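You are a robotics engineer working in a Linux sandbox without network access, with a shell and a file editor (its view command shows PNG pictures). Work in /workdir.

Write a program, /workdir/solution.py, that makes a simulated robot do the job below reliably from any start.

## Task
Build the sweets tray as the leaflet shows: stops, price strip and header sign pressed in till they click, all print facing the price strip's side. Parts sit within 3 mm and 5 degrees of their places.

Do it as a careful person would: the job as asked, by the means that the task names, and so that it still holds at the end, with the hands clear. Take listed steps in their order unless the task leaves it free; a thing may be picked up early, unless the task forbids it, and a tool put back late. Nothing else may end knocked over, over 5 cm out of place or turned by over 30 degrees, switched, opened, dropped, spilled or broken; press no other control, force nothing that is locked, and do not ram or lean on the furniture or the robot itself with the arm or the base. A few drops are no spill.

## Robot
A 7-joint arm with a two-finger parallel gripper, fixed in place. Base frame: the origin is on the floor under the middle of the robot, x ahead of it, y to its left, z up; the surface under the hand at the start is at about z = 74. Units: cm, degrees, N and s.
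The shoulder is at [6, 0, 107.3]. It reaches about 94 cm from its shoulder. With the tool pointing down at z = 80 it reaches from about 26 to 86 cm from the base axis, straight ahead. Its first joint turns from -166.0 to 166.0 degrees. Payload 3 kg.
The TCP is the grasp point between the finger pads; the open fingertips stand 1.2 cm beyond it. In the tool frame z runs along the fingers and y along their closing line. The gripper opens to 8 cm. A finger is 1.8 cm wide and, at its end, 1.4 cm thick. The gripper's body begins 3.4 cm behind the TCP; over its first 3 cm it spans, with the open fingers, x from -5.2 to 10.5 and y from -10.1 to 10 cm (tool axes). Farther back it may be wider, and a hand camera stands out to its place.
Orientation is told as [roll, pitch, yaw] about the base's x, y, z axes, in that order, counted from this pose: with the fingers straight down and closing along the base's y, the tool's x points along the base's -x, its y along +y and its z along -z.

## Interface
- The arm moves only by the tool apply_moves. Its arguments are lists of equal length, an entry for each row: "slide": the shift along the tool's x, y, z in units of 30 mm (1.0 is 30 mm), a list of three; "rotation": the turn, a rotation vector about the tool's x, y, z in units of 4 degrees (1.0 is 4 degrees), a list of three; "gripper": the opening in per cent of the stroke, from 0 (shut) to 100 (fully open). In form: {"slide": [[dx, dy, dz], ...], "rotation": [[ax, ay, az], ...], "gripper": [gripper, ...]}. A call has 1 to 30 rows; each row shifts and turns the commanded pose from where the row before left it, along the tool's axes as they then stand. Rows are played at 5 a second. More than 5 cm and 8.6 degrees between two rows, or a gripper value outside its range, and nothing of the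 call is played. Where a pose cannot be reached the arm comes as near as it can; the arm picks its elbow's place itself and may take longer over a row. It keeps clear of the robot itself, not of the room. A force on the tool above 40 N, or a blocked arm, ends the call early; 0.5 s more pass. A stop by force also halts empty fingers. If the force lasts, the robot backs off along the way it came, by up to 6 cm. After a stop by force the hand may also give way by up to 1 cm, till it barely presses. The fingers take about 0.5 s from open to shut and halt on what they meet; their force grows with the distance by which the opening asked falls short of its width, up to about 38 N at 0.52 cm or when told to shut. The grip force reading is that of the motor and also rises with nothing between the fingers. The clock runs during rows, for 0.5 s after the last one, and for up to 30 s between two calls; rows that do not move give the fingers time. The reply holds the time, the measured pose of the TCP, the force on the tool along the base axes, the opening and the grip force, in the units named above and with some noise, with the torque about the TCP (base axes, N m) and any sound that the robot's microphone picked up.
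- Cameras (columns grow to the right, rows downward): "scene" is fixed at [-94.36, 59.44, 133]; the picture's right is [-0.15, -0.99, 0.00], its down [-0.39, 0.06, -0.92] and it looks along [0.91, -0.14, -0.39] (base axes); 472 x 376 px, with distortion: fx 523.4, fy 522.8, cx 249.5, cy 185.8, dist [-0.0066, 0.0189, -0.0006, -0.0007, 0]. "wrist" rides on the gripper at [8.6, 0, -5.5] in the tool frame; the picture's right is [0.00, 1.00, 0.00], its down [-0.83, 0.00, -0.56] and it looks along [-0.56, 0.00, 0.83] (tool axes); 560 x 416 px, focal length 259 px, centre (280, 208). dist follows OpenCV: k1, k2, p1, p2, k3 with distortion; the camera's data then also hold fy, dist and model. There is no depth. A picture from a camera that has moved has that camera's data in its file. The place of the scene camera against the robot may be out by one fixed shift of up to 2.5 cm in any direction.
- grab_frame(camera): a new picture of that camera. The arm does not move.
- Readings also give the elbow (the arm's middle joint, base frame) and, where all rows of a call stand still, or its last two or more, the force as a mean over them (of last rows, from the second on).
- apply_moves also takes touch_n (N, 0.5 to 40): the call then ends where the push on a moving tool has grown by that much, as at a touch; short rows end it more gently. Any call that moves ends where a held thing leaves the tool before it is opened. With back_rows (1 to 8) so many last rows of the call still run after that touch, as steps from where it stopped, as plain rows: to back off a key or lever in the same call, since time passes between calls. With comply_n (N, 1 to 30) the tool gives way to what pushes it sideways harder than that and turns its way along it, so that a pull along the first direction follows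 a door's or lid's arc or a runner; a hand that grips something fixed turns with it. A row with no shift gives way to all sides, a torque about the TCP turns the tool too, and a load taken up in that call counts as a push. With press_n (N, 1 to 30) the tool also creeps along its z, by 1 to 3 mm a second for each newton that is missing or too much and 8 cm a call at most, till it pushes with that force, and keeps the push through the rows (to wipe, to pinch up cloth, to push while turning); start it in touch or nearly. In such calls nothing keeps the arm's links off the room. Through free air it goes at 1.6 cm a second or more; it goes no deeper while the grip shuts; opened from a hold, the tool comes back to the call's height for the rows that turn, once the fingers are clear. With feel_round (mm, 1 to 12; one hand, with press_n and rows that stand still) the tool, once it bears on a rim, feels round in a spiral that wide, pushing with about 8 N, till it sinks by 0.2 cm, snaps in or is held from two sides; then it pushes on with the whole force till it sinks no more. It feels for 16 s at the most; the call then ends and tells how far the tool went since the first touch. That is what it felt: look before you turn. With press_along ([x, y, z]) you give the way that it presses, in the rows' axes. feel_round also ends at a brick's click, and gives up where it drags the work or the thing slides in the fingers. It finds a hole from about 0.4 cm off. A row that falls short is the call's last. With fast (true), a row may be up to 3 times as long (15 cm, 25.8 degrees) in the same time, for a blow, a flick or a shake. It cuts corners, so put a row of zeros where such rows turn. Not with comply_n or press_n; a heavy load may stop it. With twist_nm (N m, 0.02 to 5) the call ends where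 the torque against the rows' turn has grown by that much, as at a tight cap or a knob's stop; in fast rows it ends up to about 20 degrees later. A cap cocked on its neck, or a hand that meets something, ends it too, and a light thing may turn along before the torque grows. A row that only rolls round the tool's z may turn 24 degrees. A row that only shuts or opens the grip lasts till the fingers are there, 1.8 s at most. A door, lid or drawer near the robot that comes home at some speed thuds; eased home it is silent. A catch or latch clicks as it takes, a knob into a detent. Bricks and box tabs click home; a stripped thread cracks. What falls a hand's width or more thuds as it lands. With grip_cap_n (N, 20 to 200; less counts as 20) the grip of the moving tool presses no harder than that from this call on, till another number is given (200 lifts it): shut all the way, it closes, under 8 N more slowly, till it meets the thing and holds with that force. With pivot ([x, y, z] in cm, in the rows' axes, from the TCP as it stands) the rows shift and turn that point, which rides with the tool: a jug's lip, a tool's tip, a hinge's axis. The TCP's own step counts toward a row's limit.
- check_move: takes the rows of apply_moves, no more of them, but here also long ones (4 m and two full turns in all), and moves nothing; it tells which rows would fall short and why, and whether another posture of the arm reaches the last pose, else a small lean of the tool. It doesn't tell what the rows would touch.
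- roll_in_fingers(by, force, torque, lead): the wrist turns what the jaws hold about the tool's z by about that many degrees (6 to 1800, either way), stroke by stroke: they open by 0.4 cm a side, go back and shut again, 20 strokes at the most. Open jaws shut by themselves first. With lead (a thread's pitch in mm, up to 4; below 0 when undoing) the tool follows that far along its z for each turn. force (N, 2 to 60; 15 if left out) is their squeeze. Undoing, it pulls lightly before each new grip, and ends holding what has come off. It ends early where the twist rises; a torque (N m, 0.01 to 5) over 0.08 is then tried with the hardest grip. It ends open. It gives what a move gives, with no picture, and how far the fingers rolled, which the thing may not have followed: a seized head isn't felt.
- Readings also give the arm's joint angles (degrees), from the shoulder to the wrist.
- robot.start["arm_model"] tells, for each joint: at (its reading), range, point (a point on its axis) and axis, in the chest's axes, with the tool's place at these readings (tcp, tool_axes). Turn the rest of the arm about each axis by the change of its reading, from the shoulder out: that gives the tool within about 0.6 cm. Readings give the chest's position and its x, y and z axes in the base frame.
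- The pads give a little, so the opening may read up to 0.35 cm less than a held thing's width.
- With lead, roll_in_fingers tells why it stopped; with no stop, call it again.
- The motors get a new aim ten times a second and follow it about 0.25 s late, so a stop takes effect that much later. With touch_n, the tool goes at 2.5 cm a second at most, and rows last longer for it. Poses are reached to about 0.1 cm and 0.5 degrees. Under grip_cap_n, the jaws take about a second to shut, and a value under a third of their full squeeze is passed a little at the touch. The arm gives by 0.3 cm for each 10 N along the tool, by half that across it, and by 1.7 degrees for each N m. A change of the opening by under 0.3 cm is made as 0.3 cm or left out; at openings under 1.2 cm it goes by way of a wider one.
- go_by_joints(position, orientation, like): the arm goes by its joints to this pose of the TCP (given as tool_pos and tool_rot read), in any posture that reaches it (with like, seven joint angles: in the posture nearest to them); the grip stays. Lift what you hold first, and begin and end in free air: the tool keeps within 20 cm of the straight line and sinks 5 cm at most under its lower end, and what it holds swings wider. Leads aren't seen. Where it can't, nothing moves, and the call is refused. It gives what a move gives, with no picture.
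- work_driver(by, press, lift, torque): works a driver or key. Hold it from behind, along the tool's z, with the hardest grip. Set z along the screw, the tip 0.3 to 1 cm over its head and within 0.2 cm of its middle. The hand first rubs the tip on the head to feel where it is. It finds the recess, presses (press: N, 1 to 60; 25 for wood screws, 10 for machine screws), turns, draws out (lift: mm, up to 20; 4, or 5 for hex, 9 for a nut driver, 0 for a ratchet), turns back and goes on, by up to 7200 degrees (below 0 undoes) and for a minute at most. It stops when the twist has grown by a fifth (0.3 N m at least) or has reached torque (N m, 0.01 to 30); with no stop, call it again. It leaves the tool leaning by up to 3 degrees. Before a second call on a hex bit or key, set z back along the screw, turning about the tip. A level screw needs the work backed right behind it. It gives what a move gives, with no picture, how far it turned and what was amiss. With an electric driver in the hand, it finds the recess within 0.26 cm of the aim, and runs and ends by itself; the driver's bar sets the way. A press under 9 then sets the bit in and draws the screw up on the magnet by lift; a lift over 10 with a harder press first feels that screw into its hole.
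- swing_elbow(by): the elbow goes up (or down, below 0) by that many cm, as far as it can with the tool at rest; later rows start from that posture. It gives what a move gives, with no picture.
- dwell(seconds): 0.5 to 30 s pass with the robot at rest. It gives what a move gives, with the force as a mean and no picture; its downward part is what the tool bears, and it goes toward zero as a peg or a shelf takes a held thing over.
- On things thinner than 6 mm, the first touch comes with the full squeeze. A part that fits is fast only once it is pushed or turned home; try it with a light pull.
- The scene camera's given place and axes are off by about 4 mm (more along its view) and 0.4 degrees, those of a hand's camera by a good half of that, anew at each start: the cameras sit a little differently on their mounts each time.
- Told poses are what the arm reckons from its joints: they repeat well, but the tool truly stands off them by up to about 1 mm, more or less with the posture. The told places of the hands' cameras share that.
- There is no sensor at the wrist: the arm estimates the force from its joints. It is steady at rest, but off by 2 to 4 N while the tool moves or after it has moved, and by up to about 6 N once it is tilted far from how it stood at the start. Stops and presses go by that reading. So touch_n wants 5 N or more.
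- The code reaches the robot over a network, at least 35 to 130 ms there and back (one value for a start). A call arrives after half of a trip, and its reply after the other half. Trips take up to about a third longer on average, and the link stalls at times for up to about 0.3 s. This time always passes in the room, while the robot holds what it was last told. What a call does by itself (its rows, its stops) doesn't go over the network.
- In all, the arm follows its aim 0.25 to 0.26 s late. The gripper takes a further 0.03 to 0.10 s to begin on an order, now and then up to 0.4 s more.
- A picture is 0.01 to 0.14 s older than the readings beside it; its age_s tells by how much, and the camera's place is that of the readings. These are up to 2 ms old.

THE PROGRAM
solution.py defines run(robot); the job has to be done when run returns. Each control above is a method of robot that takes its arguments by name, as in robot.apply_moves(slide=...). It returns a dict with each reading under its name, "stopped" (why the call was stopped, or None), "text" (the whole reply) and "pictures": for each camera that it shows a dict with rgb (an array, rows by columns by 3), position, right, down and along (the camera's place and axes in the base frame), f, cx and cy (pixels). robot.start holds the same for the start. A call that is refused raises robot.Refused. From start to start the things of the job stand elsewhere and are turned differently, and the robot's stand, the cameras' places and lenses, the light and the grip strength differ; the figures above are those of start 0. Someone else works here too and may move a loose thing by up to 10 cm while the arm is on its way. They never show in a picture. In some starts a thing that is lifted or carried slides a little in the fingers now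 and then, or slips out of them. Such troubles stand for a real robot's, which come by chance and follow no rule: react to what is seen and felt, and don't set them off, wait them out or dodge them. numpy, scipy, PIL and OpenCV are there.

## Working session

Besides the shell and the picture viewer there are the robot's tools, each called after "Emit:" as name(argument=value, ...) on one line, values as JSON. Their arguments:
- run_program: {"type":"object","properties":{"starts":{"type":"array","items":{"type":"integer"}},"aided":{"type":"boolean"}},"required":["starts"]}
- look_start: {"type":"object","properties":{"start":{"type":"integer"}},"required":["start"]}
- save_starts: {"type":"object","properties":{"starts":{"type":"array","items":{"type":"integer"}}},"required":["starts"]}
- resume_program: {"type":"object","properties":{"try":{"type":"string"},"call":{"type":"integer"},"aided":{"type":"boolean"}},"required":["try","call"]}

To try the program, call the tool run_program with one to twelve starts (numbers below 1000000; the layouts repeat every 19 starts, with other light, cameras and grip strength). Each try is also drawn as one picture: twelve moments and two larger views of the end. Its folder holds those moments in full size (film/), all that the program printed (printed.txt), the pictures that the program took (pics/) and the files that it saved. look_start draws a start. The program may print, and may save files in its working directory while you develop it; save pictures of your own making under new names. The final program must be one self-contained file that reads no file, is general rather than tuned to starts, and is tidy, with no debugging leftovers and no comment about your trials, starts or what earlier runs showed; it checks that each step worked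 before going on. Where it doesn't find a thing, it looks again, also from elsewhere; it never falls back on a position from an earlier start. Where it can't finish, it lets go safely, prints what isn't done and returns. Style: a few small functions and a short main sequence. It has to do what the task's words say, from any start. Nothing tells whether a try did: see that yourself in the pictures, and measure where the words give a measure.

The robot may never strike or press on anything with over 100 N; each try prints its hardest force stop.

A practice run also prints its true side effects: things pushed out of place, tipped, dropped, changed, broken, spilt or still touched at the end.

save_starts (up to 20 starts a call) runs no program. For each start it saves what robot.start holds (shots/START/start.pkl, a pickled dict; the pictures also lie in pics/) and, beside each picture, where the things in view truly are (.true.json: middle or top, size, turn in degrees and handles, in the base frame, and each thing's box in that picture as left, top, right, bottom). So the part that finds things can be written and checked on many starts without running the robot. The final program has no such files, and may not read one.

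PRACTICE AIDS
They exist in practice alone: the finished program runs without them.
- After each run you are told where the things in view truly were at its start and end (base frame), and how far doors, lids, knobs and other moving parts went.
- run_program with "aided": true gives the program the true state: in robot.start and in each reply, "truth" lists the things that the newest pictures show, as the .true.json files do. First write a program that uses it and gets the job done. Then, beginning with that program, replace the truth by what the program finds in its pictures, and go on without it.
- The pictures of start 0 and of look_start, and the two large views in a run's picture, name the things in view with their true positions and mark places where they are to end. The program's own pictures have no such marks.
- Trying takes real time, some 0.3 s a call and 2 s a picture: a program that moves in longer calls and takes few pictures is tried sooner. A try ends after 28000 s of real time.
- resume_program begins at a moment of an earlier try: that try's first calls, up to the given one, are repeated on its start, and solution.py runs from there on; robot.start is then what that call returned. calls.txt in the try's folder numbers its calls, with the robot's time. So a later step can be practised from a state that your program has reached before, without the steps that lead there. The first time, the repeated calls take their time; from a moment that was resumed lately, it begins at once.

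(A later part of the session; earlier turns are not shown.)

```bash
cd /workdir && cat src/b_view.py
```

```text
# ---------------------------------------------------------------- pictures

FINGER = Shape([np.r_[box((-1.0, 1.0), (0.0, 1.5), (-0.6, 1.3)), box((-1.2, 1.2), (0.0, 2.8), (-2.0, -3.6))]])


class Thing:
    """A part on the table, in the hand or on the tray. The base carries riders, each in its seat."""

    def __init__(self, name, pose=None):
        self.name, self.kind, self.pose = name, "tag" if name.endswith("tag") else name, pose
        self.shape, self.riders, self.seated, self.clicked = SHAPES[self.kind], {}, None, False
        self.slides = 0

    @property
    def group(self):
        return [self, *self.riders]

    def put(self, pose):
        self.pose = pose
        for rider, seat in self.riders.items():
            rider.pose = pose @ seat

    @property
    def middle(self):
        return apply(self.pose, self.shape.middle)


class View:
    """A picture of the hand camera. mount corrects the camera's told place; wood is the tint of the table."""

    mount, wood = np.eye(4), None

    def __init__(self, picture, tool, opening):
        self.image = cv2.GaussianBlur(picture["rgb"].astype(np.float32), (0, 0), 0.6)
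        self.focal, self.centre = picture["f"], np.array([picture["cx"], picture["cy"]]) - 0.5
        self.told = shift(picture["position"])
        self.told[:3, :3] = Rotation.from_matrix(np.c_[picture["right"], picture["down"], picture["along"]]).as_matrix()
        self.hand = [(FINGER, tool @ turn(Z, angle) @ shift(0, opening / 2, 0)) for angle in (0, 180)]

    @property
    def pose(self):
        return self.told @ self.mount

    def paints(self):
        return sort_paints(self.image, self.wood)

    def project(self, points):
        local = apply(inv(self.pose), points)
        return local[..., :2] / np.maximum(local[..., 2:], 1e-3) * self.focal + self.centre

    def frames(self, pixels, border=4):
        return ((pixels > border) & (pixels < np.array(self.image.shape[1::-1]) - 1 - border)).all(-1)

    def cast(self, rays, things, limit=np.inf):
        """After how many lengths of each ray from the lens it meets each finger and each of the things."""
        return np.array([shape.entry((self.pose[:3, 3] - pose[:3, 3]) @ pose[:3, :3], rays @ pose[:3, :3], limit)
                         for shape, pose in self.hand + [(t.shape, t.pose) for t in things]])

    def sees(self, points, things):
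        """Which points lie in the picture and are not hidden."""
        seen = self.frames(self.project(points))
        if seen.any():
            seen[seen] = self.cast(points[seen] - self.pose[:3, 3], things, 1).min(0) > 1
        return seen

    def depths(self, things):
        """The depth of each finger and each of the things at every other pixel."""
        pixels = np.dstack(np.indices(self.image.shape[:2])[::-1, ::2, ::2])
        rays = np.dstack([(pixels - self.centre) / self.focal, np.ones(pixels.shape[:2])]) @ self.pose[:3, :3].T
        return self.cast(rays.reshape(-1, 3), things).reshape(-1, *rays.shape[:2])

    def covered(self, things, hand=False):
        """A mask of what these things, and perhaps the hand, cover in the picture."""
        mask = np.zeros(self.image.shape[:2], np.uint8)
        for shape, pose in [(t.shape, t.pose) for t in things] + self.hand * hand:
            for solid in shape.solids:
                points = apply(pose, solid)
                depth = apply(inv(self.pose), points)[:, 2:] - 1
                front = depth[:, 0] > 0
                if front.any():
                    a, b, da, db = points[front, None], points[~front], depth[front, None], depth[~front]
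                    points = np.r_[points[front], (a + (b - a) * da / (da - db)).reshape(-1, 3)]
                    cv2.fillConvexPoly(mask, cv2.convexHull(self.project(points).round().astype(np.int32)), 1)
        return cv2.dilate(mask, np.ones((3, 3))) > 0

    def edges(self, thing, scene):
        """Indices of the thing's edge samples that show as lines."""
        point, _, m, n = thing.shape.edges.swapaxes(0, 1)
        ray = apply(inv(thing.pose), self.pose[:3, 3]) - point
        front = np.array([(ray * m).sum(1), (ray * n).sum(1)]) > 0
        cosine = (m * n).sum(1)
        index = np.flatnonzero((front[0] != front[1]) | (front[0] & ((cosine < 0.3) | (cosine > 0.999))))
        return index[self.sees(apply(thing.pose, (point + 0.02 * (m + n))[index]), {thing, *scene})]

    def faces(self, thing, scene):
        """The points of the thing's skin that show, and their indices."""
        skin, normals = thing.shape.skin, thing.shape.normals
        facing = (unit(apply(inv(thing.pose), self.pose[:3, 3]) - skin) * normals).sum(1) > 0.2
        points = apply(thing.pose, (skin + 0.02 * normals)[facing])
        seen = self.sees(points, {thing, *scene})
        return points[seen], np.flatnonzero(facing)[seen]

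    def measure(self, thing, index, reach):
        """Looks across edge samples for the nearest line, within reach cm.

        Gives the points, how each moves across its edge in the picture, how far off the line is, and its contrast.
        """
        points = apply(thing.pose, thing.shape.edges[index, 0])
        along = thing.shape.edges[index, 1] @ thing.pose[:3, :3].T
        pixels = self.project(points)
        tangent = unit(self.project(points + 0.01 * along) - pixels)
        across = tangent[:, ::-1] * [-1, 1]
        slope = 100 * np.stack([((self.project(points + 0.01 * axis) - pixels) * across).sum(1)
                                for axis in (X, Y, Z)], 1)
        window = np.clip(reach * np.linalg.norm(slope, axis=1, keepdims=True), 1.5, 14)
        steps = np.arange(-np.ceil(window.max()) - 1, np.ceil(window.max()) + 1.1, 0.5)
        profile = sum(sample(self.image, (pixels + k * tangent)[:, None] + steps[:, None] * across[:, None],
                             cv2.INTER_CUBIC) for k in (-1, 0, 1)) / 3
        grain = np.sqrt(profile[:, 1:-1].mean(2).clip(0) / 100 + 0.2)
        contrast = np.linalg.norm(profile[:, 2:] - profile[:, :-2], axis=2) / grain
        before, here, after, steps = contrast[:, :-2], contrast[:, 1:-1], contrast[:, 2:], steps[2:-2]
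        peaks = here * (here >= after) * (here > before) * (np.abs(steps) <= window)
        best = np.arange(len(points)), (peaks.clip(None, 30) * np.exp(-1.4 * (steps / window) ** 2)).argmax(1)
        fine = (before - after)[best] / np.minimum((before - 2 * here + after)[best], -1e-6) / 4
        return points, slope, steps[best[1]] + fine.clip(-0.5, 0.5), peaks[best]


def sample(image, pixels, mode=cv2.INTER_LINEAR):
    return cv2.remap(image, pixels.astype(np.float32), None, mode, borderMode=cv2.BORDER_REPLICATE)


# How far a thing may give in a fit: along x, y, z (cm) and about them (degrees).
ON_TABLE = (1, 1, 0.01, 0.05, 0.05, 30)
NUDGED = (0.25, 0.25, 0.05, 0.1, 0.1, 3)
UNTURNED = (0.1, 0.1, 0.05, 0.05, 0.05, 0.01)
IN_HAND = (0.06, 0.04, 0.06, 0.3, 0.7, 0.3)
SLIPPED = (0.3, 0.04, 0.3, 0.3, 2.5, 0.3)
FREE = (0.5, 0.5, 0.5, 10, 10, 10)
ON_MOUNT = (0.5, 0.5, 0.5, 1, 1, 1)
# How far from an edge its line is looked for, round by round (cm).
REACHES = np.array([0.7, 0.5, 0.35, 0.25, 0.2, 0.15])


def align(things, views, scene, give, reaches=REACHES, frame=None, calibrate=False):
    """Moves the things (and, to calibrate, the camera on its mount) till their edges lie on the pictures' lines.

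    They give along and about the axes of the frame, or else about their middles.
    """
    frames = [shift(thing.middle) if frame is None else frame for thing in things]
    gives = np.array([give] * len(things) + [ON_MOUNT if calibrate else [1e-6] * 6])
    prior = np.diag(np.c_[gives[:, :3], np.radians(gives[:, 3:])].ravel() ** -2)
    moved = np.zeros(gives.size)
    for count, reach in enumerate(reaches):
        if count % 3 == 0:
            shown = [(k, part, view, view.edges(part, scene + thing.group))
                     for k, thing in enumerate(things) for part in thing.group for view in views]
        normal, pull = prior.copy(), -prior @ moved
        for k, part, view, index in shown:
            if len(index) > 3:
                points, slope, offset, contrast = view.measure(part, index, reach)
                rows = np.hstack([sign * motion @ axes[:3, :3] for sign, axes in ((1, frames[k]), (-1, view.pose))
                                  for motion in (slope, np.cross(points - axes[:3, 3], slope))])
                scale = np.maximum(0.6, 0.5 * reach * np.linalg.norm(slope, axis=1))
                weights = (contrast / 15).clip(0, 1) ** 2 / (1 + (offset / scale) ** 2) / 4
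                columns = np.r_[6 * k:6 * k + 6, -6:0]
                normal[np.ix_(columns, columns)] += (rows.T * weights) @ rows
                pull[columns] += (rows.T * weights) @ offset
        step = np.linalg.solve(normal, pull)
        moved += step
        changes = [shift(change[:3]) @ turn(np.degrees(change[3:])) for change in step.reshape(-1, 6)]
        for thing, axes, change in zip(things, frames, changes):
            thing.put(axes @ change @ inv(axes) @ thing.pose)
        View.mount = View.mount @ changes[-1]
```

```bash
cd /workdir && cat src/b_wfind.py
```

```text
# ---------------------------------------------------------------- finding things

# Hues as (log red/green, log blue/green) against the table top, and the brightness bands of the greys.
HUES = [("wood", 0, 0), ("plain", -0.12, 0.22), ("blue", -0.35, 0.58), ("teal", -0.65, 0.27),
        ("green", -0.45, -0.14), ("green", -0.8, -0.28), ("yellow", 0.05, -0.5), ("yellow", 0.08, -1.2),
        ("orange", 0.32, -0.06), ("orange", 0.5, -0.45), ("orange", 0.68, -0.9), ("red", 0.7, 0.25),
        ("red", 1.2, 0.3), ("purple", 0.12, 0.8)]
GREYS = {"white": (-0.55, 9), "grey": (-1.1, 0.2), "black": (-9, -0.35)}
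PAINTS = {"base": "white", "leaflet": "white", "header": "purple", "strip": "red", "narrow rail": "black",
          "wide rail": "grey", "pusher": "orange", "carton": "orange", "stop": "teal", "yellow tag": "yellow",
          "green tag": "green", "blue tag": "blue", "divider": "white"}
COUNTS = {"pusher": 3, "stop": 3, "divider": 4}
# Where a thing shows its paint, if not all over.
PATCHES = {"leaflet": Shape([block(42, 2, 0, 0.5, 0, 1.3)], step=0.8), "carton": Shape([block(20, 0.4, 7, 9.5)])}
CELL, CORNER, GRID = 0.5, np.array([-30.0, -90.0]), (300, 400)
POINTS = np.moveaxis(np.indices(GRID), 0, -1) * CELL + CORNER


def tints(image):
    logs = np.log(image.clip(0) + 8)
    return np.stack([logs[..., 0] - logs[..., 1], logs[..., 2] - logs[..., 1], logs.mean(-1)], -1)


def table_tint(views):
    """The tint of the wooden top, against which all colours are judged."""
    pixels, tint = np.concatenate([tints(view.image[::4, ::4]).reshape(-1, 3) for view in views]), [0.17, -0.3]
    for _ in range(4):
        tint = np.median(pixels[np.linalg.norm(pixels[:, :2] - tint[:2], axis=1) < 0.1], 0)
    return tint


def sort_paints(image, wood):
    """A mask of the picture for each paint."""
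    red, blue, light = np.moveaxis(tints(image) - wood, -1, 0)
    nearest = np.argmin([(red - a) ** 2 + (blue - b) ** 2 for _, a, b in HUES], 0)
    masks = {name: np.isin(nearest, [k for k, hue in enumerate(HUES) if hue[0] == name]) for name, _, _ in HUES}
    # In dim light a white face takes on much of the table's hue.
    pale = masks["wood"] & (0.88 * blue - 0.48 * red > 0.118 + 0.11 * light.clip(-0.45))
    masks["plain"], masks["wood"] = masks["plain"] | pale, masks["wood"] & ~pale
    masks.update({name: masks["plain"] & (light > low) & (light < high) for name, (low, high) in GREYS.items()})
    masks["black"] |= masks["wood"] & (light < -0.9)
    masks["any"] = masks["black"] | ~masks["wood"]
    return masks


def cells_of(points):
    index = ((points[..., :2] - CORNER) / CELL).round().astype(int).clip(0, np.array(GRID) - 1)
    return index[..., 0], index[..., 1]


def explained(view, paint, known):
    """A mask of the picture where the hand or a known thing may account for that paint."""
    return view.covered([t for t in known if paint in (PAINTS[t.name], "any", *GREYS)], hand=True)


def votes(views, paint, known, heights):
    """For each cell over the table, the share of the pictures in which it lies before that paint."""
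    tally = np.zeros((len(heights), *GRID, 2), np.float32)
    for view in views:
        taken = explained(view, paint, known)
        hit = view.paints[paint] & ~taken
        counts = np.dstack([hit, hit | ~(taken | view.covered(known))]).astype(np.float32)
        lens = np.c_[[view.focal, 0, 0], [0, view.focal, 0], np.r_[view.centre, 1]] @ inv(view.pose)[:3]
        for layer, height in zip(tally, heights):
            plane = np.array([[0, CELL, CORNER[0]], [CELL, 0, CORNER[1]], [0, 0, TABLE + height], [0, 0, 1]])
            layer += cv2.warpPerspective(counts, lens @ plane, GRID[::-1],
                                         flags=cv2.INTER_LINEAR | cv2.WARP_INVERSE_MAP)
    return tally[..., 0] / (tally[..., 1] + 0.4)


def table_top(views):
    """A mask of the cells that lie on the table."""
    wood = cv2.morphologyEx((votes(views, "wood", [], [0])[0] > 0.55).astype(np.uint8), cv2.MORPH_OPEN, np.ones((7, 7)))
    outlines = cv2.findContours(wood, cv2.RETR_EXTERNAL, cv2.CHAIN_APPROX_SIMPLE)[0]
    corners = np.concatenate([outline for outline in outlines if cv2.contourArea(outline) > 600])
    return cv2.fillConvexPoly(np.zeros(GRID, np.uint8), cv2.convexHull(corners), 1) > 0


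def stencil(shape, rest):
    """Points of a resting shape that should show its paint, points round it that should not, and their weights.

    The points round it lie below the table: they are looked up in a last layer, the least vote of each column.
    """
    random = np.random.default_rng(0)
    point, _, m, n = shape.edges.swapaxes(0, 1)
    inner = np.r_[point - 0.2 * unit(m + n), (shape.skin - 0.15 * shape.normals)[~shape.printed][::4]]
    inner = random.choice(apply(rest, inner[shape.distance(inner) < 0]), 160)
    wide = (apply(rest, shape.corners)[:, None] * [1, 1, 0] + disc(1.0, 0, 0, -CELL, 8)).reshape(-1, 3)
    ring = wide[ConvexHull(wide[:, :2]).vertices]
    outer = np.concatenate([spread(a, b, 0.3) for a, b in zip(ring, np.roll(ring, 1, 0))])
    return np.r_[inner, random.choice(outer, 100)], np.repeat([1 / 160, -0.7 / 100], [160, 100])


def rate(volume, points, weights, cells, yaws):
    """How well the stencil matches at each yaw in each of the cells."""
    layer = np.floor(points[:, 2] / CELL).astype(int) % len(volume)
    scores = []
    for yaw in yaws:
        x, y = (apply(turn(Z, yaw), points)[:, :2] / CELL).round().astype(int).T
        index = (cells @ [GRID[1], 1])[:, None] + (layer * GRID[0] + x) * GRID[1] + y
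        scores.append(volume.take(index, mode="clip") @ weights)
    return np.array(scores)


def peaks(volume, shape, rest):
    """The likeliest places of a resting shape in the votes, as (score, pose), each up to four ways round."""
    points, weights = stencil(shape, rest)
    stride = 1 if shape.radius < 15 else 2
    cells = np.argwhere(cv2.dilate(volume[:-1].max(0), np.ones((3, 3)))[::stride, ::stride] > 0.4) * stride
    rough, found = rate(volume, points[::2], weights[::2], cells, range(0, 360, 9)).max(0), []
    for _ in range(4):
        if len(cells) and rough.max() > 0.2:
            best = cells[rough.argmax()]
            rough[np.linalg.norm(cells - best, axis=1) < 8] = 0
            near, yaws = best + box(range(-5, 6), range(-5, 6), [0])[:, :2].astype(int), np.arange(0, 360, 2)
            scores = rate(volume, points, weights, near, yaws)
            left = scores.max(1)
            while left.max() > 0.75 * scores.max() > 0:
                k = left.argmax()
                spot = CORNER + CELL * near[scores[k].argmax()]
                found.append((left[k], shift(spot, TABLE) @ turn(Z, yaws[k]) @ rest))
                left[np.abs((yaws - yaws[k] + 180) % 360 - 180) < 70] = -1
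    return found


def resting_guesses(thing, views, known, area):
    """Likely poses of a thing that stands on the table or, if it is a stop, lies there."""
    patch = PATCHES.get(thing.name, thing.shape)
    rests = [np.eye(4)] + [rest for rest in patch.rests if thing.kind == "stop" and rest[2, 1] > 0.9]
    heights = np.arange(CELL / 2, patch.high[2] + 1, CELL)
    volume = votes(views, "any" if thing.riders else PAINTS[thing.name], known, heights)
    volume = np.concatenate([volume * area, volume.min(0, keepdims=True)])
    found = sorted((peak for rest in rests for peak in peaks(volume, patch, rest)), key=lambda peak: -peak[0])
    return [pose for score, pose in found[:24] if score > 0.75 * found[0][0]]


def passes_for(other, paint):
    """Whether a known thing may look as if it had that paint."""
    pair = {PAINTS[other.name], paint}
    return len(pair) == 1 or pair in ({"white", "grey"}, {"grey", "black"}) and other.name != "base"


def strange_lines(view, known):
    """The lines in a picture that are no edges of known things, blurred, each as a vector at twice its angle."""
    found = cv2.Canny(view.image.astype(np.uint8), 22, 40, L2gradient=True) > 0
    own = np.zeros(found.shape, np.uint8)
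    for thing in known:
        points = apply(thing.pose, thing.shape.edges[view.edges(thing, known), 0])
        own[tuple(view.project(points).round().astype(int).T[::-1])] = 1
    slope = sum(cv2.Sobel(view.image, cv2.CV_32F, *order) * part for order, part in (((0, 1), 1), ((1, 0), -1j)))
    lines = (slope ** 2).sum(-1)
    lines = unit(np.dstack([lines.real, lines.imag])) * (found & (cv2.dilate(own, np.ones((5, 5))) == 0))[..., None]
    return sum(width * cv2.GaussianBlur(lines, (0, 0), width) for width in (1.5, 4))


class Clues:
    """What a picture shows that the known things do not account for: a paint, and lines."""

    def __init__(self, view, paint, known):
        depths = view.depths(known)
        alike = np.array([True, True] + [passes_for(other, paint) for other in known])
        taken = cv2.dilate((alike[depths.argmin(0)] & (depths.min(0) < np.inf)).astype(np.uint8), np.ones((3, 3)))
        shown = cv2.blur(view.paints[paint].astype(np.float32), (3, 3))[::2, ::2]
        maps = np.dstack([shown * (2 - taken) - 1, strange_lines(view, known)[::2, ::2], depths.min(0) + 0.3])
        self.maps = np.pad(maps, ((1, 1), (1, 1), (0, 0))).astype(np.float32)
        self.eye, self.focal, self.centre = (np.float32(value) for value in (view.pose, view.focal, view.centre))

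    def read(self, points):
        """Where the points lie in the picture; and if they are not hidden, the paint (-1 to 1) and the line there."""
        local = (points - self.eye[:3, 3]) @ self.eye[:3, :3]
        pixels = (local[..., :2] / local[..., 2:].clip(1) * self.focal + self.centre) / 2 + 1.5
        values = self.maps[tuple(pixels[..., 1 - k].astype(int).clip(0, self.maps.shape[k] - 1) for k in (0, 1))]
        seen = local[..., 2] < values[..., 3]
        return pixels[..., 0] + 1j * pixels[..., 1], values[..., 0] * seen, (values[..., 1] + 1j * values[..., 2]) * seen


def accounted(shape, clues, turns, middles):
    """For many turns and middles of a shape, how much of the paint and of the lines each accounts for."""
    random, axes, middles = np.random.default_rng(0), np.float32(turns.as_matrix()), np.float32(middles)
    index = random.choice(np.flatnonzero(~shape.printed), 70)
    point, along, m, n = np.float32(random.choice(shape.edges, 90)).swapaxes(0, 1)
    skin, starts, ends = (np.float32(points - shape.middle) @ axes.swapaxes(1, 2) + middles[:, None]
                          for points in (shape.skin[index], point, point + 0.2 * along))
    total = -len(clues) * (skin[..., 2] < TABLE - 0.2).sum(1).astype(float)
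    for clue in clues:
        eye = np.einsum("nd,ndk->nk", unit(clue.eye[:3, 3] - middles), axes)
        total += ((eye @ shape.normals[index].T).clip(0) * clue.read(skin)[1]).sum(1)
        (start, _, lines), end = clue.read(starts), clue.read(ends)[0]
        fronts = (eye @ m.T > 0).astype(int) + (eye @ n.T > 0)
        shows = (fronts == 1) | (fronts == 2) & ((m * n).sum(1) < 0.3)
        total += LAMBDA * (shows * (lines * np.conj(end - start) ** 2).real / (np.abs(end - start) ** 2 + 0.05)).sum(1)
    return total


LAMBDA = 1.5


def scatter(shape, clues, area, hints, random, count=12000):
    """Random turns and middles: anyhow where the paint shows, and about the hints."""
    spots = np.c_[random.choice(POINTS[area], 30 * count), TABLE + 11 * random.random(30 * count) ** 1.5]
    weights = np.exp(24 * sum(clue.read(spots)[1] for clue in clues) / np.clip(len(clues), 4, 7))
    turns, middles = [random.normal(size=(count, 4))], [random.choice(spots, count, p=weights / weights.sum())]
    for hint in hints:
        wobble = random.normal(size=(count // len(hints), 6)) * random.random((count // len(hints), 6))
        turns.append((Rotation.from_matrix(hint[:3, :3]) * Rotation.from_rotvec(wobble[:, 3:] * nimble(shape))).as_quat())
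        middles.append(apply(hint, shape.middle) + wobble[:, :3] * (3, 3, 2))
    return Rotation.from_quat(np.concatenate(turns)), np.concatenate(middles)


def nimble(shape):
    """The turns about a shape's axes, in radians, that move its ends by some 3 cm."""
    return 6 / np.hypot(*(np.roll(shape.high - shape.low, k) for k in (1, 2)))


def tumbled_guesses(thing, views, known, area, hints):
    """Likely poses of a part that may lie anyhow: random ones, bred till they account for what the pictures show."""
    shape, random = thing.shape, np.random.default_rng(int(views[0].image.sum()))
    clues = [Clues(view, PAINTS[thing.name], known) for view in views]
    turns, middles = scatter(shape, clues, area, hints, random)
    best = np.argsort(-accounted(shape, clues, turns, middles))[:160]
    turns, middles = turns[best], middles[best]
    for scale in np.geomspace(1.5, 0.12, 14):
        parent = np.repeat(np.arange(len(middles)), 30)
        noise = random.normal(size=(len(parent), 6)) * (random.random((len(parent), 6)) < 0.5) * scale
        noise[::30] = 0
        middles = middles[parent] + turns[parent].apply(noise[:, :3])
        turns = turns[parent] * Rotation.from_rotvec(noise[:, 3:] * nimble(shape) / 3)
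        scores = accounted(shape, clues, turns, middles).reshape(-1, 30)
        best = (30 * np.arange(len(scores)) + scores.argmax(1))[np.argsort(-scores.max(1))[:int(0.88 * len(scores))]]
        turns, middles = turns[best], middles[best]
    poses = []
    for rotation, middle in zip(turns, middles):
        pose = shift(middle) @ turn(rotation.as_rotvec(degrees=True)) @ shift(-shape.middle)
        if all(np.greater(apart(pose, other), (0.8, 12)).any() for other in poses):
            poses.append(pose)
    return poses[:14]


def flips(shape, pose):
    """The pose turned half round each of the shape's axes."""
    return [pose @ about(shape.middle, turn(axis, 180)) for axis in (X, Y, Z)]


def evidence(thing, views, scene):
    """The shares of the thing's faces and edges that the pictures bear out, and of the edges that match to a pixel.

    For the second share the edges are judged for each of the thing's axes apart, and the worst counts.
    """
    painted, exact, lines, scene = [[0]], [[0]], np.zeros((2, 3)), scene + thing.group
    for view, part in itertools.product(views, thing.group):
        index = view.edges(part, scene)
        points, faces = view.faces(part, scene)
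        if len(index) > 3 and len(faces) > 3:
            column, row = view.project(points).round().astype(int).T
            own, shaded = (view.paints[paint][row, column] for paint in (PAINTS[part.name], "black"))
            painted.append(np.where(shaded & ~own, 0.5, own != part.shape.printed[faces]))
            _, slope, offset, contrast = view.measure(part, index, 0.25)
            slack = np.maximum(0.8, 0.08 * np.linalg.norm(slope, axis=1))
            match, close = ((contrast / 10).clip(0, 1) * np.exp(-0.5 * (offset / width) ** 2) for width in (slack, 0.9))
            lines += np.array([match, np.ones(len(match))]) @ (unit(slope) @ thing.pose[:3, :3]) ** 2
            exact.append(close)
    by_axis = (lines[0] + lines[0].sum() / (lines[1].sum() + 1)) / (lines[1] + 1)
    return np.concatenate(painted).mean(), by_axis.min(), np.concatenate(exact).mean()


def stands_out(thing, views, scene):
    """The share of the pixels round the thing that are not of its paint."""
    rim = []
    for view in views:
        inner = cv2.dilate(view.covered(thing.group).astype(np.uint8), np.ones((3, 3)))
        ring = (cv2.dilate(inner, np.ones((7, 7))) > inner) & ~explained(view, PAINTS[thing.name], scene)
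        rim.append(~view.paints[PAINTS[thing.name]][ring])
    return np.concatenate(rim + [[False, True]]).mean()


def showing(thing, view, scene):
    """How well a picture shows the thing: the share of it in plain sight, less with distance."""
    share = np.mean([len(view.edges(part, scene)) / len(part.shape.edges) for part in thing.group[:3]])
    return share * 30 / max(20, np.linalg.norm(view.pose[:3, 3] - thing.middle))


Fit = collections.namedtuple("Fit", "score paint edges exact pose")


def fit(thing, pose, views, scene, give, reaches=REACHES, frame=None):
    """Tries the thing in a pose: aligns it to the pictures that show it best, and judges the outcome."""
    before = pose if thing.pose is None else thing.pose
    thing.put(pose)
    if len(views) > 5:
        views = sorted(views, key=lambda view: -showing(thing, view, scene))[:5]
    align([thing], views, scene, give, reaches, frame)
    paint, edges, exact = evidence(thing, views, scene)
    outcome = Fit(paint + edges + stands_out(thing, views, scene), paint, edges, exact, thing.pose)
    thing.put(before)
    return outcome


def best_of(fits):
    return max(fits, key=lambda outcome: outcome.score, default=None)


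def borne_out(outcome):
    return outcome.paint + outcome.edges > 1.0 and outcome.edges > 0.45


def gap_to(things, shape, pose):
    """How far a shape in this pose stays from the things (below zero: it reaches into one)."""
    return min([t.shape.distance(apply(inv(t.pose) @ pose, shape.cloud)).min() for t in things], default=99)


def gap_to_table(shape, pose):
    return apply(pose, shape.corners)[:, 2].min() - TABLE


def settled(shape, pose):
    """The nearest pose in which the shape rests on the bare table."""
    rest = max(shape.rests, key=lambda rest: rest[2, :3] @ pose[2, :3])
    level = turn(Rotation.align_vectors([Z], [pose[:3, :3] @ rest[2, :3]])[0].as_rotvec(degrees=True))
    pose = about(apply(pose, shape.middle), level) @ pose
    return shift(0, 0, -gap_to_table(shape, pose)) @ pose


def detect(thing, views, known, area, hints=None):
    """Looks in an area for the thing, apart from the known ones. Gives its best fit, or None.

    With hints, a list of poses that are worth a try, it may lie anyhow.
    """
    reaches = REACHES * (2.6 if thing.name in PATCHES or thing.riders else 1.3)
    fits = [fit(thing, pose, views, known, ON_TABLE, reaches) for pose in resting_guesses(thing, views, known, area)]
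    if hints is not None:
        fits += [fit(thing, pose, views, known, NUDGED) for pose in hints]
        guesses = hints + tumbled_guesses(thing, views, known, area, hints)
        free = [fit(thing, pose, views, known, FREE) for pose in guesses]
        free = [fit(thing, f.pose, views, known, FREE) for f in sorted(free, key=lambda f: -f.score)[:5]]
        free += [fit(thing, pose, views, known, FREE) for pose in flips(thing.shape, best_of(free).pose)]
        for outcome in free:
            flat = settled(thing.shape, outcome.pose)
            if np.less(apart(flat, outcome.pose), (1.0, 15)).all():
                fits.append(fit(thing, flat, views, known, ON_TABLE))
            if gap_to(known, thing.shape, outcome.pose) < 0.6 and gap_to_table(thing.shape, outcome.pose) > -0.4:
                fits.append(outcome._replace(score=outcome.score - 0.1))
        fits = [outcome for outcome in fits if gap_to(known, thing.shape, outcome.pose) > -0.4]
    best = best_of(f for f in fits if thing.name in PATCHES or f.paint > 0.55 and f.edges > 0.22)
    log('  detect', thing.name, len(fits), best and np.array(best[:3]))  #dev
    return best
```

```bash
cd /workdir && cat src/c_arm.py src/d_plan.py
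```

```text
# ---------------------------------------------------------------- the arm

DOWN = np.diag([-1.0, 1.0, -1.0, 1.0])
SHOULDER = np.array([6.0, 0.0, 0.0])
TOUCH, FIRM = 7, 15
STRIDE = 1.5


def pose_from(place):
    """The tool's pose at (bearing, radius, height, lean, side lean, spin) round the shoulder."""
    bearing, radius, height, lean, side_lean, spin = place
    return (shift(SHOULDER) @ turn(Z, bearing) @ shift(radius, 0, height)
            @ turn([side_lean, -lean, 0]) @ turn(Z, spin) @ DOWN)


def place_from(poses):
    """The reverse of pose_from, with the spin in the range of the last joint."""
    x, y, height = np.moveaxis(poses[..., :3, 3] - SHOULDER, -1, 0)
    bearing = np.arctan2(y, x)
    rest = Rotation.from_rotvec(-bearing[..., None] * Z) * Rotation.from_matrix((poses @ DOWN)[..., :3, :3])
    _, _, qz, qw = np.moveaxis(rest.as_quat(), -1, 0)
    spin = (np.degrees(2 * np.arctan2(qz, qw)) + 135) % 360 - 135
    swing = (rest * Rotation.from_rotvec(-spin[..., None] * Z, degrees=True)).as_rotvec(degrees=True)
    return np.stack([np.degrees(bearing), np.hypot(x, y), height, -swing[..., 1], swing[..., 0], spin], -1)


def line(a, b, step=1.0):
    """Poses along the straight way from a to b, without a."""
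    distance, angle = apart(a, b)
    count = int(max(distance, angle / 2) / step) + 1
    return [shift((b - a)[:3, 3] * k / count) @ a @ turn(rotvec(inv(a) @ b), k / count)
            for k in range(1, count + 1)]


def sweep(a, b, inward, upright):
    """Poses along the way round the shoulder from a to b, bent inward by so many cm and perhaps upright half way."""
    start, end = place_from(a), place_from(b)
    bend = np.r_[0, inward, 0, upright * (start + end)[3:5] / 2, 0]
    change = np.abs(end - start) + 2.5 * np.abs(bend)
    length = max(np.hypot(change[0] * 1.3, change[1]), change[[0, 3, 4, 5]].sum() / 2)
    return np.array([pose_from(start + (end - start) * part - bend * np.sin(np.pi * part))
                     for part in np.linspace(0, 1, int(length / STRIDE) + 2)])


class Joints:
    """The arm's kinematics, for many poses at once."""

    def __init__(self, start):
        model, chest = start["arm_model"], np.array(start["chest position"])
        self.zero, self.points = np.array(model["at"]), np.array(model["point"]) + chest
        self.axes, (self.low, self.high) = unit(np.array(model["axis"])), np.array(model["range"]).T
        self.tool = shift(model["tcp"] + chest)
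        self.tool[:3, :3] = Rotation.from_matrix(np.array(model["tool_axes"]).T).as_matrix()

    def forward(self, angles):
        """The tool's poses, and a point on each joint's axis and its direction."""
        chain, points, axes = np.tile(np.eye(4), (len(angles), 1, 1)), [], []
        for point, axis, change in zip(self.points, self.axes, (angles - self.zero).T):
            points.append(chain[:, :3, :3] @ point + chain[:, :3, 3])
            axes.append(chain[:, :3, :3] @ axis)
            link = np.tile(np.eye(4), (len(angles), 1, 1))
            link[:, :3, :3] = Rotation.from_rotvec(change[:, None] * axis, degrees=True).as_matrix()
            link[:, :3, 3] = point - link[:, :3, :3] @ point
            chain = chain @ link
        return chain @ self.tool, np.stack(points, 1), np.stack(axes, 1)

    def solve(self, poses):
        """Joint angles with the elbow up, and whether they reach the poses."""
        bearing, radius, _, _, _, spin = place_from(poses).T
        angles = np.tile([0.0, 20.0, 0.0, 110.0, 0.0, 45.0, 0.0], (len(poses), 1))
        angles[:, 0], angles[:, 3], angles[:, 6] = bearing, 190 - 1.6 * radius, -spin
        weights = np.array([1, 1, 0.3, 1, 1, 1, 1])
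        for _ in range(16):
            tool, points, axes = self.forward(angles)
            error = np.c_[(poses - tool)[:, :3, 3] / 30, np.radians(rotvec(poses @ inv(tool)))]
            jacobian = np.concatenate([np.cross(axes, tool[:, None, :3, 3] - points) / 30, axes], 2) * weights[:, None]
            gram = jacobian.swapaxes(1, 2) @ jacobian + 1e-3 * np.eye(6)
            step = np.degrees(jacobian @ np.linalg.solve(gram, error[..., None]))[..., 0] * weights
            angles += step / np.maximum(1, np.abs(step).max(1, keepdims=True) / 25)
        return angles, np.abs(error).max(1) < 2e-3

    def slack(self, poses):
        """By how many degrees each pose stays clear of the joints' limits and of a flat wrist or elbow."""
        angles, reached = self.solve(np.array(poses))
        low = np.maximum(self.low + 3, [-999, -999, -999, 30, -120, 8, -999])
        high = np.minimum(self.high - 3, [999, 999, 999, 999, 120, 999, 999])
        return np.where(reached, np.minimum(angles - low, high - angles).min(1), -99)


class Arm:
    """Plays tool poses as rows and keeps the newest readings."""

    def __init__(self, robot):
        self.robot, self.reading, self.opening, self.clicks = robot, robot.start, 8.0, 0

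    @property
    def pose(self):
        pose = shift(self.reading["tool_pos"])
        pose[:3, :3] = Rotation.from_euler("xyz", self.reading["tool_rot"], degrees=True).as_matrix()
        return pose @ DOWN

    @property
    def width(self):
        return self.reading["width"]

    def call(self, control, **arguments):
        try:
            self.reading = {**self.reading, **getattr(self.robot, control)(**arguments)}
        except self.robot.Refused as refusal:
            raise Trouble(f"{control} was refused: {refusal}")
        self.clicks += any(sound in self.reading["text"].partition("heard")[2] for sound in ("snap", "click"))

    def play(self, poses, **options):
        """Runs through the poses, a row for each. Tells why it stopped early, if it did."""
        steps = [inv(a) @ b for a, b in zip([self.pose] + poses, poses)]
        for first in range(0, len(steps), 30):
            rows = steps[first:first + 30]
            self.call("apply_moves", slide=[(row[:3, 3] / 3).tolist() for row in rows],
                      rotation=[(rotvec(row) / 4).tolist() for row in rows],
                      gripper=[float(np.clip(self.opening / 8 * 100, 0, 100))] * len(rows), **options)
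            if self.reading["stopped"]:
                return self.reading["stopped"]
        return None

    def follow(self, poses, pace=4.0, **options):
        """Follows a close-set way at up to pace cm a row, with a soft start and end."""
        poses = [self.pose] + poses
        gaps = [apart(a, b) for a, b in zip(poses, poses[1:])]
        run = np.cumsum([0] + [max(distance / pace, angle / 7.5) + 1e-6 for distance, angle in gaps])
        speeds = np.minimum(1, 0.4 * np.arange(1, int(run[-1] + 3) + 1))
        marks = np.cumsum(np.minimum(speeds, speeds[::-1]))
        rows = []
        for index in np.interp(marks * run[-1] / marks[-1], run, np.arange(len(run))):
            k = min(int(index), len(poses) - 2)
            a, b, part = poses[k], poses[k + 1], index - k
            rows.append(shift((b - a)[:3, 3] * part) @ a @ turn(rotvec(inv(a) @ b), part))
        return self.play(rows + rows[-1:], **options)

    def go(self, goal, pace=2.0, **options):
        return self.follow(line(self.pose, goal), pace, **options)

    def lift(self, height, pace=2.0, **options):
        return self.go(shift(0, 0, height) @ self.pose, pace, **options)

    def feel(self, waypoints, pace=0.5, touch=TOUCH):
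        """Feels its way through the poses, with a rest at each. Tells whether it met something."""
        rows = [row for a, b in zip([self.pose] + waypoints, waypoints) for row in line(a, b, pace) + [b]]
        return bool(self.play(rows, touch_n=touch))

    def lower(self, goal, *onward, **options):
        """Gets exactly above the goal, then feels its way down to it and onward."""
        return self.feel([shift(0, 0, (self.pose - goal)[2, 3]) @ goal, goal, *onward], **options)

    def aim(self, goal, point):
        """Goes to the goal; what the wrist then still lacks of its turn is made up for at a point of the tool."""
        for _ in range(3):
            if abs(rotvec(goal @ inv(self.pose))[2]) > 0.22:
                self.play([goal] * 2)
        return shift(apply(goal, point) - apply(self.pose, point)) @ self.pose

    def feel_round(self):
        """Searches for a slot with the held part, which bears on its rim."""
        self.play([self.pose] * 4, press_n=FIRM, feel_round=3, press_along=(-self.pose[2, :3]).tolist())
        log('  feel round', self.reading['contact_force'], self.reading['text'].split('\n')[12:])  #dev

    def ease(self):
        """Takes a downward push off the tool."""
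        if self.reading["contact_force"][2] > TOUCH:
            self.lift(0.03 * self.reading["contact_force"][2], 0.3)

    def grip(self, opening):
        self.opening = opening
        self.play([self.pose] * 3)

    @property
    def twist(self):
        """How far the upper arm is rolled out of the posture that the plans count on."""
        return abs(self.reading["joint angles"][2])

    def raise_elbow(self):
        """Undoes the sideways drift of the elbow."""
        for _ in range(3):
            if self.twist > 15:
                self.call("swing_elbow", by=20)

    def take_posture(self, angles):
        """Changes to the posture nearest to these joint angles. The hand needs free air all round."""
        self.call("go_by_joints", position=self.reading["tool_pos"], orientation=self.reading["tool_rot"],
                  like=angles.tolist())


# ---------------------------------------------------------------- grips and room for the hand

TIP = box((-0.95, 0.95), (0, 1.4), (-0.45, 1.22))
STEM = np.r_[box((-0.95, 0.95), (0, 1.4), [-0.45]), box((-1.05, 1.05), (0, 2.55), (-2.2, -3.5))]
CAMERA = np.array([[x, y, z] for x, z in ((9.56, -4.9), (10.96, -6.9), (7.5, -6.2), (9.0, -8.6)) for y in (-2, 2)])
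BODY = Shape([np.r_[box((-2.0, 2.0), (-9.4, 9.4), [-3.4]), box((-2.3, 2.3), (-10.1, 10.1), [-4.3]),
                    box((-3.2, 3.2), (-10.3, 10.3), (-7, -10.5))],
              CAMERA, box((0, 9), (-1.2, 1.2), (-7, -9)), box((-5.3, 0), (-2.5, 2.5), (-4.5, -10.5)),
              np.r_[disc(5.2, 0, 0, -10.5), disc(5.6, 0, 0, -26)]], step=2.0)
JAW = Shape([TIP, STEM], step=1.0)
PAD = box(np.linspace(-0.9, 0.9, 10), [0], np.linspace(-0.5, 1.2, 10))
BACK = shift(0, 0, -6.5)
HOVER = 0.4


def mirrored(places, axis):
    return np.unique(np.r_[places, np.multiply(places, 1 - 2 * axis)] + 0.0, axis=0)


# Where each part can be pinched: the closing axis, the width there, and places for the TCP.
PINCHES = {
    "wide rail": [(Y, 4.1, mirrored(box((2.2, 4.8, 9.2, 11.9), [0], (1.6, 2.0, -0.3)), X)),
                  (Z, 1.58, mirrored(box((2.2, 11.9), (-1.5, 1.5), [0.79]), X))],
    "narrow rail": [(Y, 2.0, mirrored(box((2.2, 4.8, 9.2, 11.9), [0], (2.0, -0.3)), X)),
                    (Z, 1.58, mirrored(box((2.2, 11.9), (-0.9, 0.9), [0.79]), X))],
    "strip": [(Y, 2.2, mirrored(box((0, 3.5, 7, 12.1), [0], (2.1, 2.35, -0.2)), X)),
              (Z, 1.78, mirrored(box((3.5, 11.9), (-0.8, 0.8), [0.89]), X))],
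    "pusher": [(Y, 0.54, box((-1, 0, 1), [3.0], [5.15])), (X, 3.95, box([0], [3.0], (3.2, 4.6))),
               (X, 2.4, np.r_[box([0], (-5.3, -3, -1, 5.6), [1.9]), box([0], (-5.3, 0), [0.5])]),
               (Z, 1.7, box((-0.8, 0.8), (-3.5, -0.5), [0.85]))],
    "divider": [(X, 0.3, mirrored(box([0], (0, 2, 4, 5.4), (4.2, 5.3)), Y)),
                (Z, 0.8, box((-1.93, -1.65, 1.65, 1.93), (-3.3, 0, 3.3), [0.4]))],
    "stop": [(Y, 0.33, box((-1.5, 0, 1.5), [0], [3.6])),
             (X, 5.0, mirrored([[0, 1.33, 3.2], [0, 0.87, 1.0], [0, 1.12, 1.0], [0, 1.26, 2.2], [0, 0, 3.3]], Y))],
    "tag": [(X, 4.6, box([0], (-1.1, 0, 1.1), (0.6, 1.8, 3.2))), (Y, 1.2, box((-1.3, 0, 1.3), [0], (0.6, 1.8, 3.0))),
            (Z, 3.6, box((-1.2, 0, 1.2), (-1.1, 1.1), [1.8]))],
    "header": [(Y, 0.42, np.r_[box((-5, -2.5, 0, 2.5, 5), [0], [9.4]), box((-5.3, 5.3), [0], (4.5, 7))]),
               (Z, 1.4, box((-4.8, 0, 4.8), (-1.85, -1.55, 1.55, 1.85), [0.7]))],
}
SYMMETRIC = ("narrow rail", "divider", "stop", "strip")
SQUARE = (0, 0)
SKEWS = [(side * spin, side * tip) for side in (-1, 1) for spin, tip in ((11, 0), (22, 0), (0, 12), (0, 22), (18, 18))]
NEVER = 1e3
Grips = collections.namedtuple("Grips", "poses widths weakness")
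Move = collections.namedtuple("Move", "cost thing grip skew goal")


def fingers_gap(points, opening):
    """How far points in the tool's frame lie from the fingers."""
    return JAW.distance(np.c_[points[:, 0], np.abs(points[:, 1]) - opening / 2, points[:, 2]]).min(initial=9)


def list_grips(kind):
    """All grips on a kind of part: the tool's poses in the part's frame, the widths, and costs for a weak hold."""
    shape, grips = SHAPES[kind], []
    for axis, width, places in PINCHES[kind]:
        across = turn(np.cross(Y, axis), 90) @ DOWN
        for place, angle in itertools.product(places, range(-176 + 10 * int(axis[2]), 180, 16)):
            for pose in (shift(place) @ turn(axis, angle) @ across @ turn(Z, flip) for flip in (0, 180)):
                pads = [shape.distance(apply(pose, PAD + side * (width / 2 - 0.05) * Y)) < 0 for side in (-1, 1)]
                touch, points = min(pad.mean() for pad in pads), apply(inv(pose), shape.cloud)
                if touch > 0.025 and fingers_gap(points, width + 0.2) > 0.03 and BODY.distance(points).min() > 0.5:
                    lever = np.linalg.norm(((place - shape.middle) * (1 - axis))[:2])
                    grips.append((pose, width, 0.3 / np.sqrt(touch) + 0.2 * lever))
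    return Grips(*map(np.array, zip(*grips)))


def skewed(tools, skew):
    """The tool poses turned about their TCPs by two angles: round the vertical, and along their closing lines."""
    turned, axes = tools.copy(), skew[0] * Z + skew[1] * unit(np.cross(Z, tools[..., :3, 1]))
    turned[..., :3, :3] = Rotation.from_rotvec(axes, degrees=True).as_matrix() @ tools[..., :3, :3]
    return turned


def cloud_of(things):
    return np.concatenate([apply(thing.pose, thing.shape.cloud) for thing in things] + [np.zeros((0, 3))])


def near(points, centre, reach):
    return points[((points - centre) ** 2).sum(1) < reach ** 2]


def heights_of(tools, openings):
    """How high the fingers and the hand's body stay above the table at these tool poses."""
    up, level = tools[:, 2, :3], tools[:, 2, 3] - TABLE
    fingers = (np.c_[up[:, 0], -np.abs(up[:, 1]), up[:, 2]] @ JAW.corners.T).min(1) - np.abs(up[:, 1]) * openings / 2
    return level + fingers, level + (up @ BODY.corners.T).min(1)


def gaps_at(tool, opening, obstacles):
    """How far the fingers and the hand's body stay from the obstacles at a tool pose."""
    points = apply(inv(tool), obstacles)
    points = points[((points > BODY.low - 2) & (points < np.r_[BODY.high[:2], 1.3] + 2)).all(1)]
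    return fingers_gap(near(points, 0, opening / 2 + 6), opening), BODY.distance(points).min(initial=9)


def covered_up(shape, pose, obstacles, depth=0.2):
    """Whether an obstacle is in the way of a part that rises from this pose."""
    points = near(obstacles, apply(pose, shape.middle), shape.radius + 5)
    return any(shape.distance(apply(inv(pose), points - rise * Z)).min(initial=9) < -depth for rise in (0.7, 1.5, 3, 5))


def low_tops(thing):
    """Points well inside those faces of a part that look up and lie close over the table."""
    tops = apply(thing.pose, thing.shape.skin[thing.shape.normals @ thing.pose[2, :3] > 0.9])
    under = apply(inv(thing.pose), tops[:, None] + disc(0.5, 0, 0, -0.12, 6))
    return tops[(tops[:, 2] < TABLE + 2.2) & (thing.shape.distance(under).max(1) < 0)]


def least_opening(width, skew=SQUARE):
    return np.clip(width + (0.6 if skew == SQUARE else 3.2), 1.3, 8.0)


def terrain(obstacles, margin):
    """The height of the table and the obstacles on it over each cell, widened by the margin."""
    heights = np.full(GRID, TABLE, np.float32)
    np.maximum.at(heights, cells_of(obstacles), obstacles[:, 2])
    return cv2.dilate(heights, cv2.getStructuringElement(cv2.MORPH_ELLIPSE, (2 * round(margin / CELL) + 1,) * 2))


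class Planner:
    """Chooses grips that suit both ends of a move, and ways between them."""

    def __init__(self, joints):
        self.joints = joints
        self.grips = {kind: list_grips(kind) for kind in PINCHES}

    def costs(self, tools, openings, obstacles):
        """What each tool pose costs: its lean, and want of room and of reach; NEVER if it cannot be."""
        costs, openings = np.full(len(tools), NEVER), np.broadcast_to(openings, len(tools))
        lean, tilt = np.degrees(np.arccos(np.clip(-tools[:, 2, 2], -1, 1))), np.abs(tools[:, 2, 1])
        fingers, body = heights_of(tools, openings)
        index = np.flatnonzero((lean < 70) & (tilt < 0.75) & (fingers > 0.08) & (body > 0.35))
        if len(index):
            passed = np.r_[tools[index], shift(0, 0, 9) @ tools[index], tools[index] @ BACK]
            slack = self.joints.slack(passed).reshape(3, -1).min(0)
            for k, slack in zip(index[slack > 0], slack[slack > 0]):
                points = near(obstacles, tools[k, :3, 3], 30)
                beside, above = gaps_at(tools[k], openings[k], points)
                if beside > 0.08 and above > 0.35 and min(gaps_at(tools[k] @ BACK, openings[k], points)) > 0.08:
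                    costs[k] = (lean[k] / 25 + max(0, 15 - slack) / 8 + 4 * max(0, 0.7 - beside) + max(0, 1.5 - above))
        return costs

    def grip_costs(self, thing, pose, others, skew=SQUARE):
        """What each grip costs on the thing in this pose. Fingers that come askew turn the part as they shut."""
        grips, obstacles = self.grips[thing.kind], cloud_of(others + [thing] * any(skew))
        if covered_up(thing.shape, pose, cloud_of(t for t in others if not t.seated and t.name != "base")):
            return np.full(len(grips.poses), NEVER)
        tools = skewed(pose @ grips.poses, skew)
        costs = self.costs(tools, least_opening(grips.widths, skew), obstacles) + grips.weakness + np.hypot(*skew) / 10
        for k in np.flatnonzero(costs < NEVER) if any(skew) else ():
            turned = tools[k] @ inv(grips.poses[k])
            if gap_to_table(thing.shape, turned) < -0.25 or covered_up(thing.shape, turned, cloud_of(others), -0.2):
                costs[k] = NEVER
        return costs

    def first_move(self, thing, goals, stages, others, skews=(SQUARE,)):
        """The first move of the cheapest way to one of the goals, by the stages if need be."""
        picks = np.array([self.grip_costs(thing, thing.pose, others, skew) for skew in skews])
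        if picks.min() >= NEVER or not goals:
            return Move(NEVER, thing, None, SQUARE, None)
        table = np.array([self.grip_costs(thing, pose, others) for pose in goals + stages])
        hops = np.array([(row + table).min(1) + 3 for row in table])
        rest = np.where(np.arange(len(table)) < len(goals), 0, NEVER)
        for _ in range(3):
            rest = np.minimum(rest, (hops + rest).min(1))
        total = picks.min(0) + table + rest[:, None] + 3
        goal, grip = np.unravel_index(total.argmin(), total.shape)
        return Move(total.min(), thing, grip, skews[picks[:, grip].argmin()], (goals + stages)[goal])

    def shifts_for(self, thing, others, table, ledge):
        """Level shifts that run the part into nothing higher than a ledge, the best for room and reach first."""
        obstacles, shifts = cloud_of(others), []
        for offset in disc(5, 0, 0, 0, 12):
            poses = [shift(offset * part + ledge * Z) @ thing.pose for part in (0, 0.3, 0.6, 1)]
            gaps = [thing.shape.distance(apply(inv(pose), obstacles)).min() for pose in poses]
            if min(gaps) > min(gaps[0], 0.5) - 0.1 and table[cells_of(disc(4, *(thing.middle + offset)))].all():
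                strain = abs(place_from(shift(offset + thing.middle) @ DOWN)[1] - 55) ** 2 / 100
                grip = min(self.grip_costs(thing, shift(offset) @ thing.pose, others).min(), 15)
                shifts.append((grip + strain - min(gaps[-1], 5), offset))
        return [offset for _, offset in sorted(shifts, key=lambda pair: pair[0])]

    def slide_for(self, thing, others, table, push):
        """A pose of the shut fingertips just over the part or, to push it, beside it; and their shift from there."""
        obstacles, bearing = cloud_of(others), place_from(shift(thing.middle) @ DOWN)[0]
        hands = np.array([pose_from([bearing, 0, 0, lean, 0, spin])
                          for lean in (0, 16, 32, 45) for spin in (0, 90, 180, -90)])
        tips = np.r_[TIP, TIP * [1, -1, 1]] @ hands[:, :3, :3].swapaxes(1, 2)
        hands[:, :3, 3] = [-tip[tip[:, 2] < tip[:, 2].min() + 0.1].mean(0) for tip in tips]
        ledges = (0, 0.7, 1.5) if push else (0,)
        for offset in itertools.chain.from_iterable(self.shifts_for(thing, others, table, ledge) for ledge in ledges):
            points = cloud_of([thing]) - 0.4 * (offset + Z) if push else low_tops(thing) + HOVER * Z
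            points = points[::len(points) // 40 + 1]
            tools = np.array([shift(point) @ hand for point in points for hand in hands]).reshape(-1, 4, 4)
            costs = self.costs(tools, 0, cloud_of(others + [thing]))
            costs += np.repeat(np.linalg.norm(points - thing.middle, axis=1), len(hands))
            for tool in tools[np.argsort(costs)[:min(60, (costs < NEVER).sum())]]:
                if self.costs(np.array([shift(offset * part) @ tool for part in (0.5, 1)]), 0, obstacles).max() < NEVER:
                    return tool, offset
        return None

    def way(self, start, goal, opening, obstacles, table, load=None):
        """A free way round the shoulder that ends as low over the goal as is safe.

        A load, given by its points in the tool's frame, is kept low and over bare table where it can be.
        """
        margin, floor, slope, sag = (2.2, TABLE + 13, 0.2, 0) if load is None else (2.0, TABLE, 0.7, 1.2)
        ground, jaw = terrain(obstacles, margin), JAW.cloud + opening / 2 * Y
        carried = np.r_[jaw, jaw * [1, -1, 1]] if load is None else np.r_[jaw, jaw * [1, -1, 1], load]
        ways = []
        for inward, upright in itertools.product((0, 7, -7, 14, -14, 22), (False, True)):
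            tools = sweep(start, goal, inward, upright)
            needs = []
            for points in (carried, BODY.cloud):
                points = points @ tools[:, :3, :3].swapaxes(1, 2) + tools[:, None, :3, 3] * [1, 1, 0]
                needs.append((ground[cells_of(points)] - points[..., 2]).max(1) + margin)
            need = np.max(needs, 0)
            end = max(need[-1], goal[2, 3])
            need[0], need[-1] = max(need[0], start[2, 3]), end
            need[1:-1] = need[1:-1].clip(floor) + sag
            run = np.abs(np.subtract.outer(*[np.arange(len(tools))] * 2)) * STRIDE
            tools[:, 2, 3] = (need - slope * (run - 2.5).clip(0)).max(1)
            cost = len(tools) + 0.15 * (tools[:, 2, 3] - TABLE).sum() + 20 * upright
            if load is not None:
                below = cells_of(tools[:, :3, :3] @ load.mean(0) + tools[:, :3, 3])
                cost += (terrain(obstacles, 4)[below] > TABLE).sum() + 8 * (~table[below]).sum()
            ways.append((cost, tools, shift(0, 0, end - goal[2, 3]) @ goal))
        for _, tools, end in sorted(ways, key=lambda way: way[0]):
            if self.joints.slack(np.r_[tools[1::2], [end]]).min() > -1:
                return line(start, tools[0]), list(tools[1:]), line(tools[-1], end)
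        raise OutOfReach("no free way for the hand")
```

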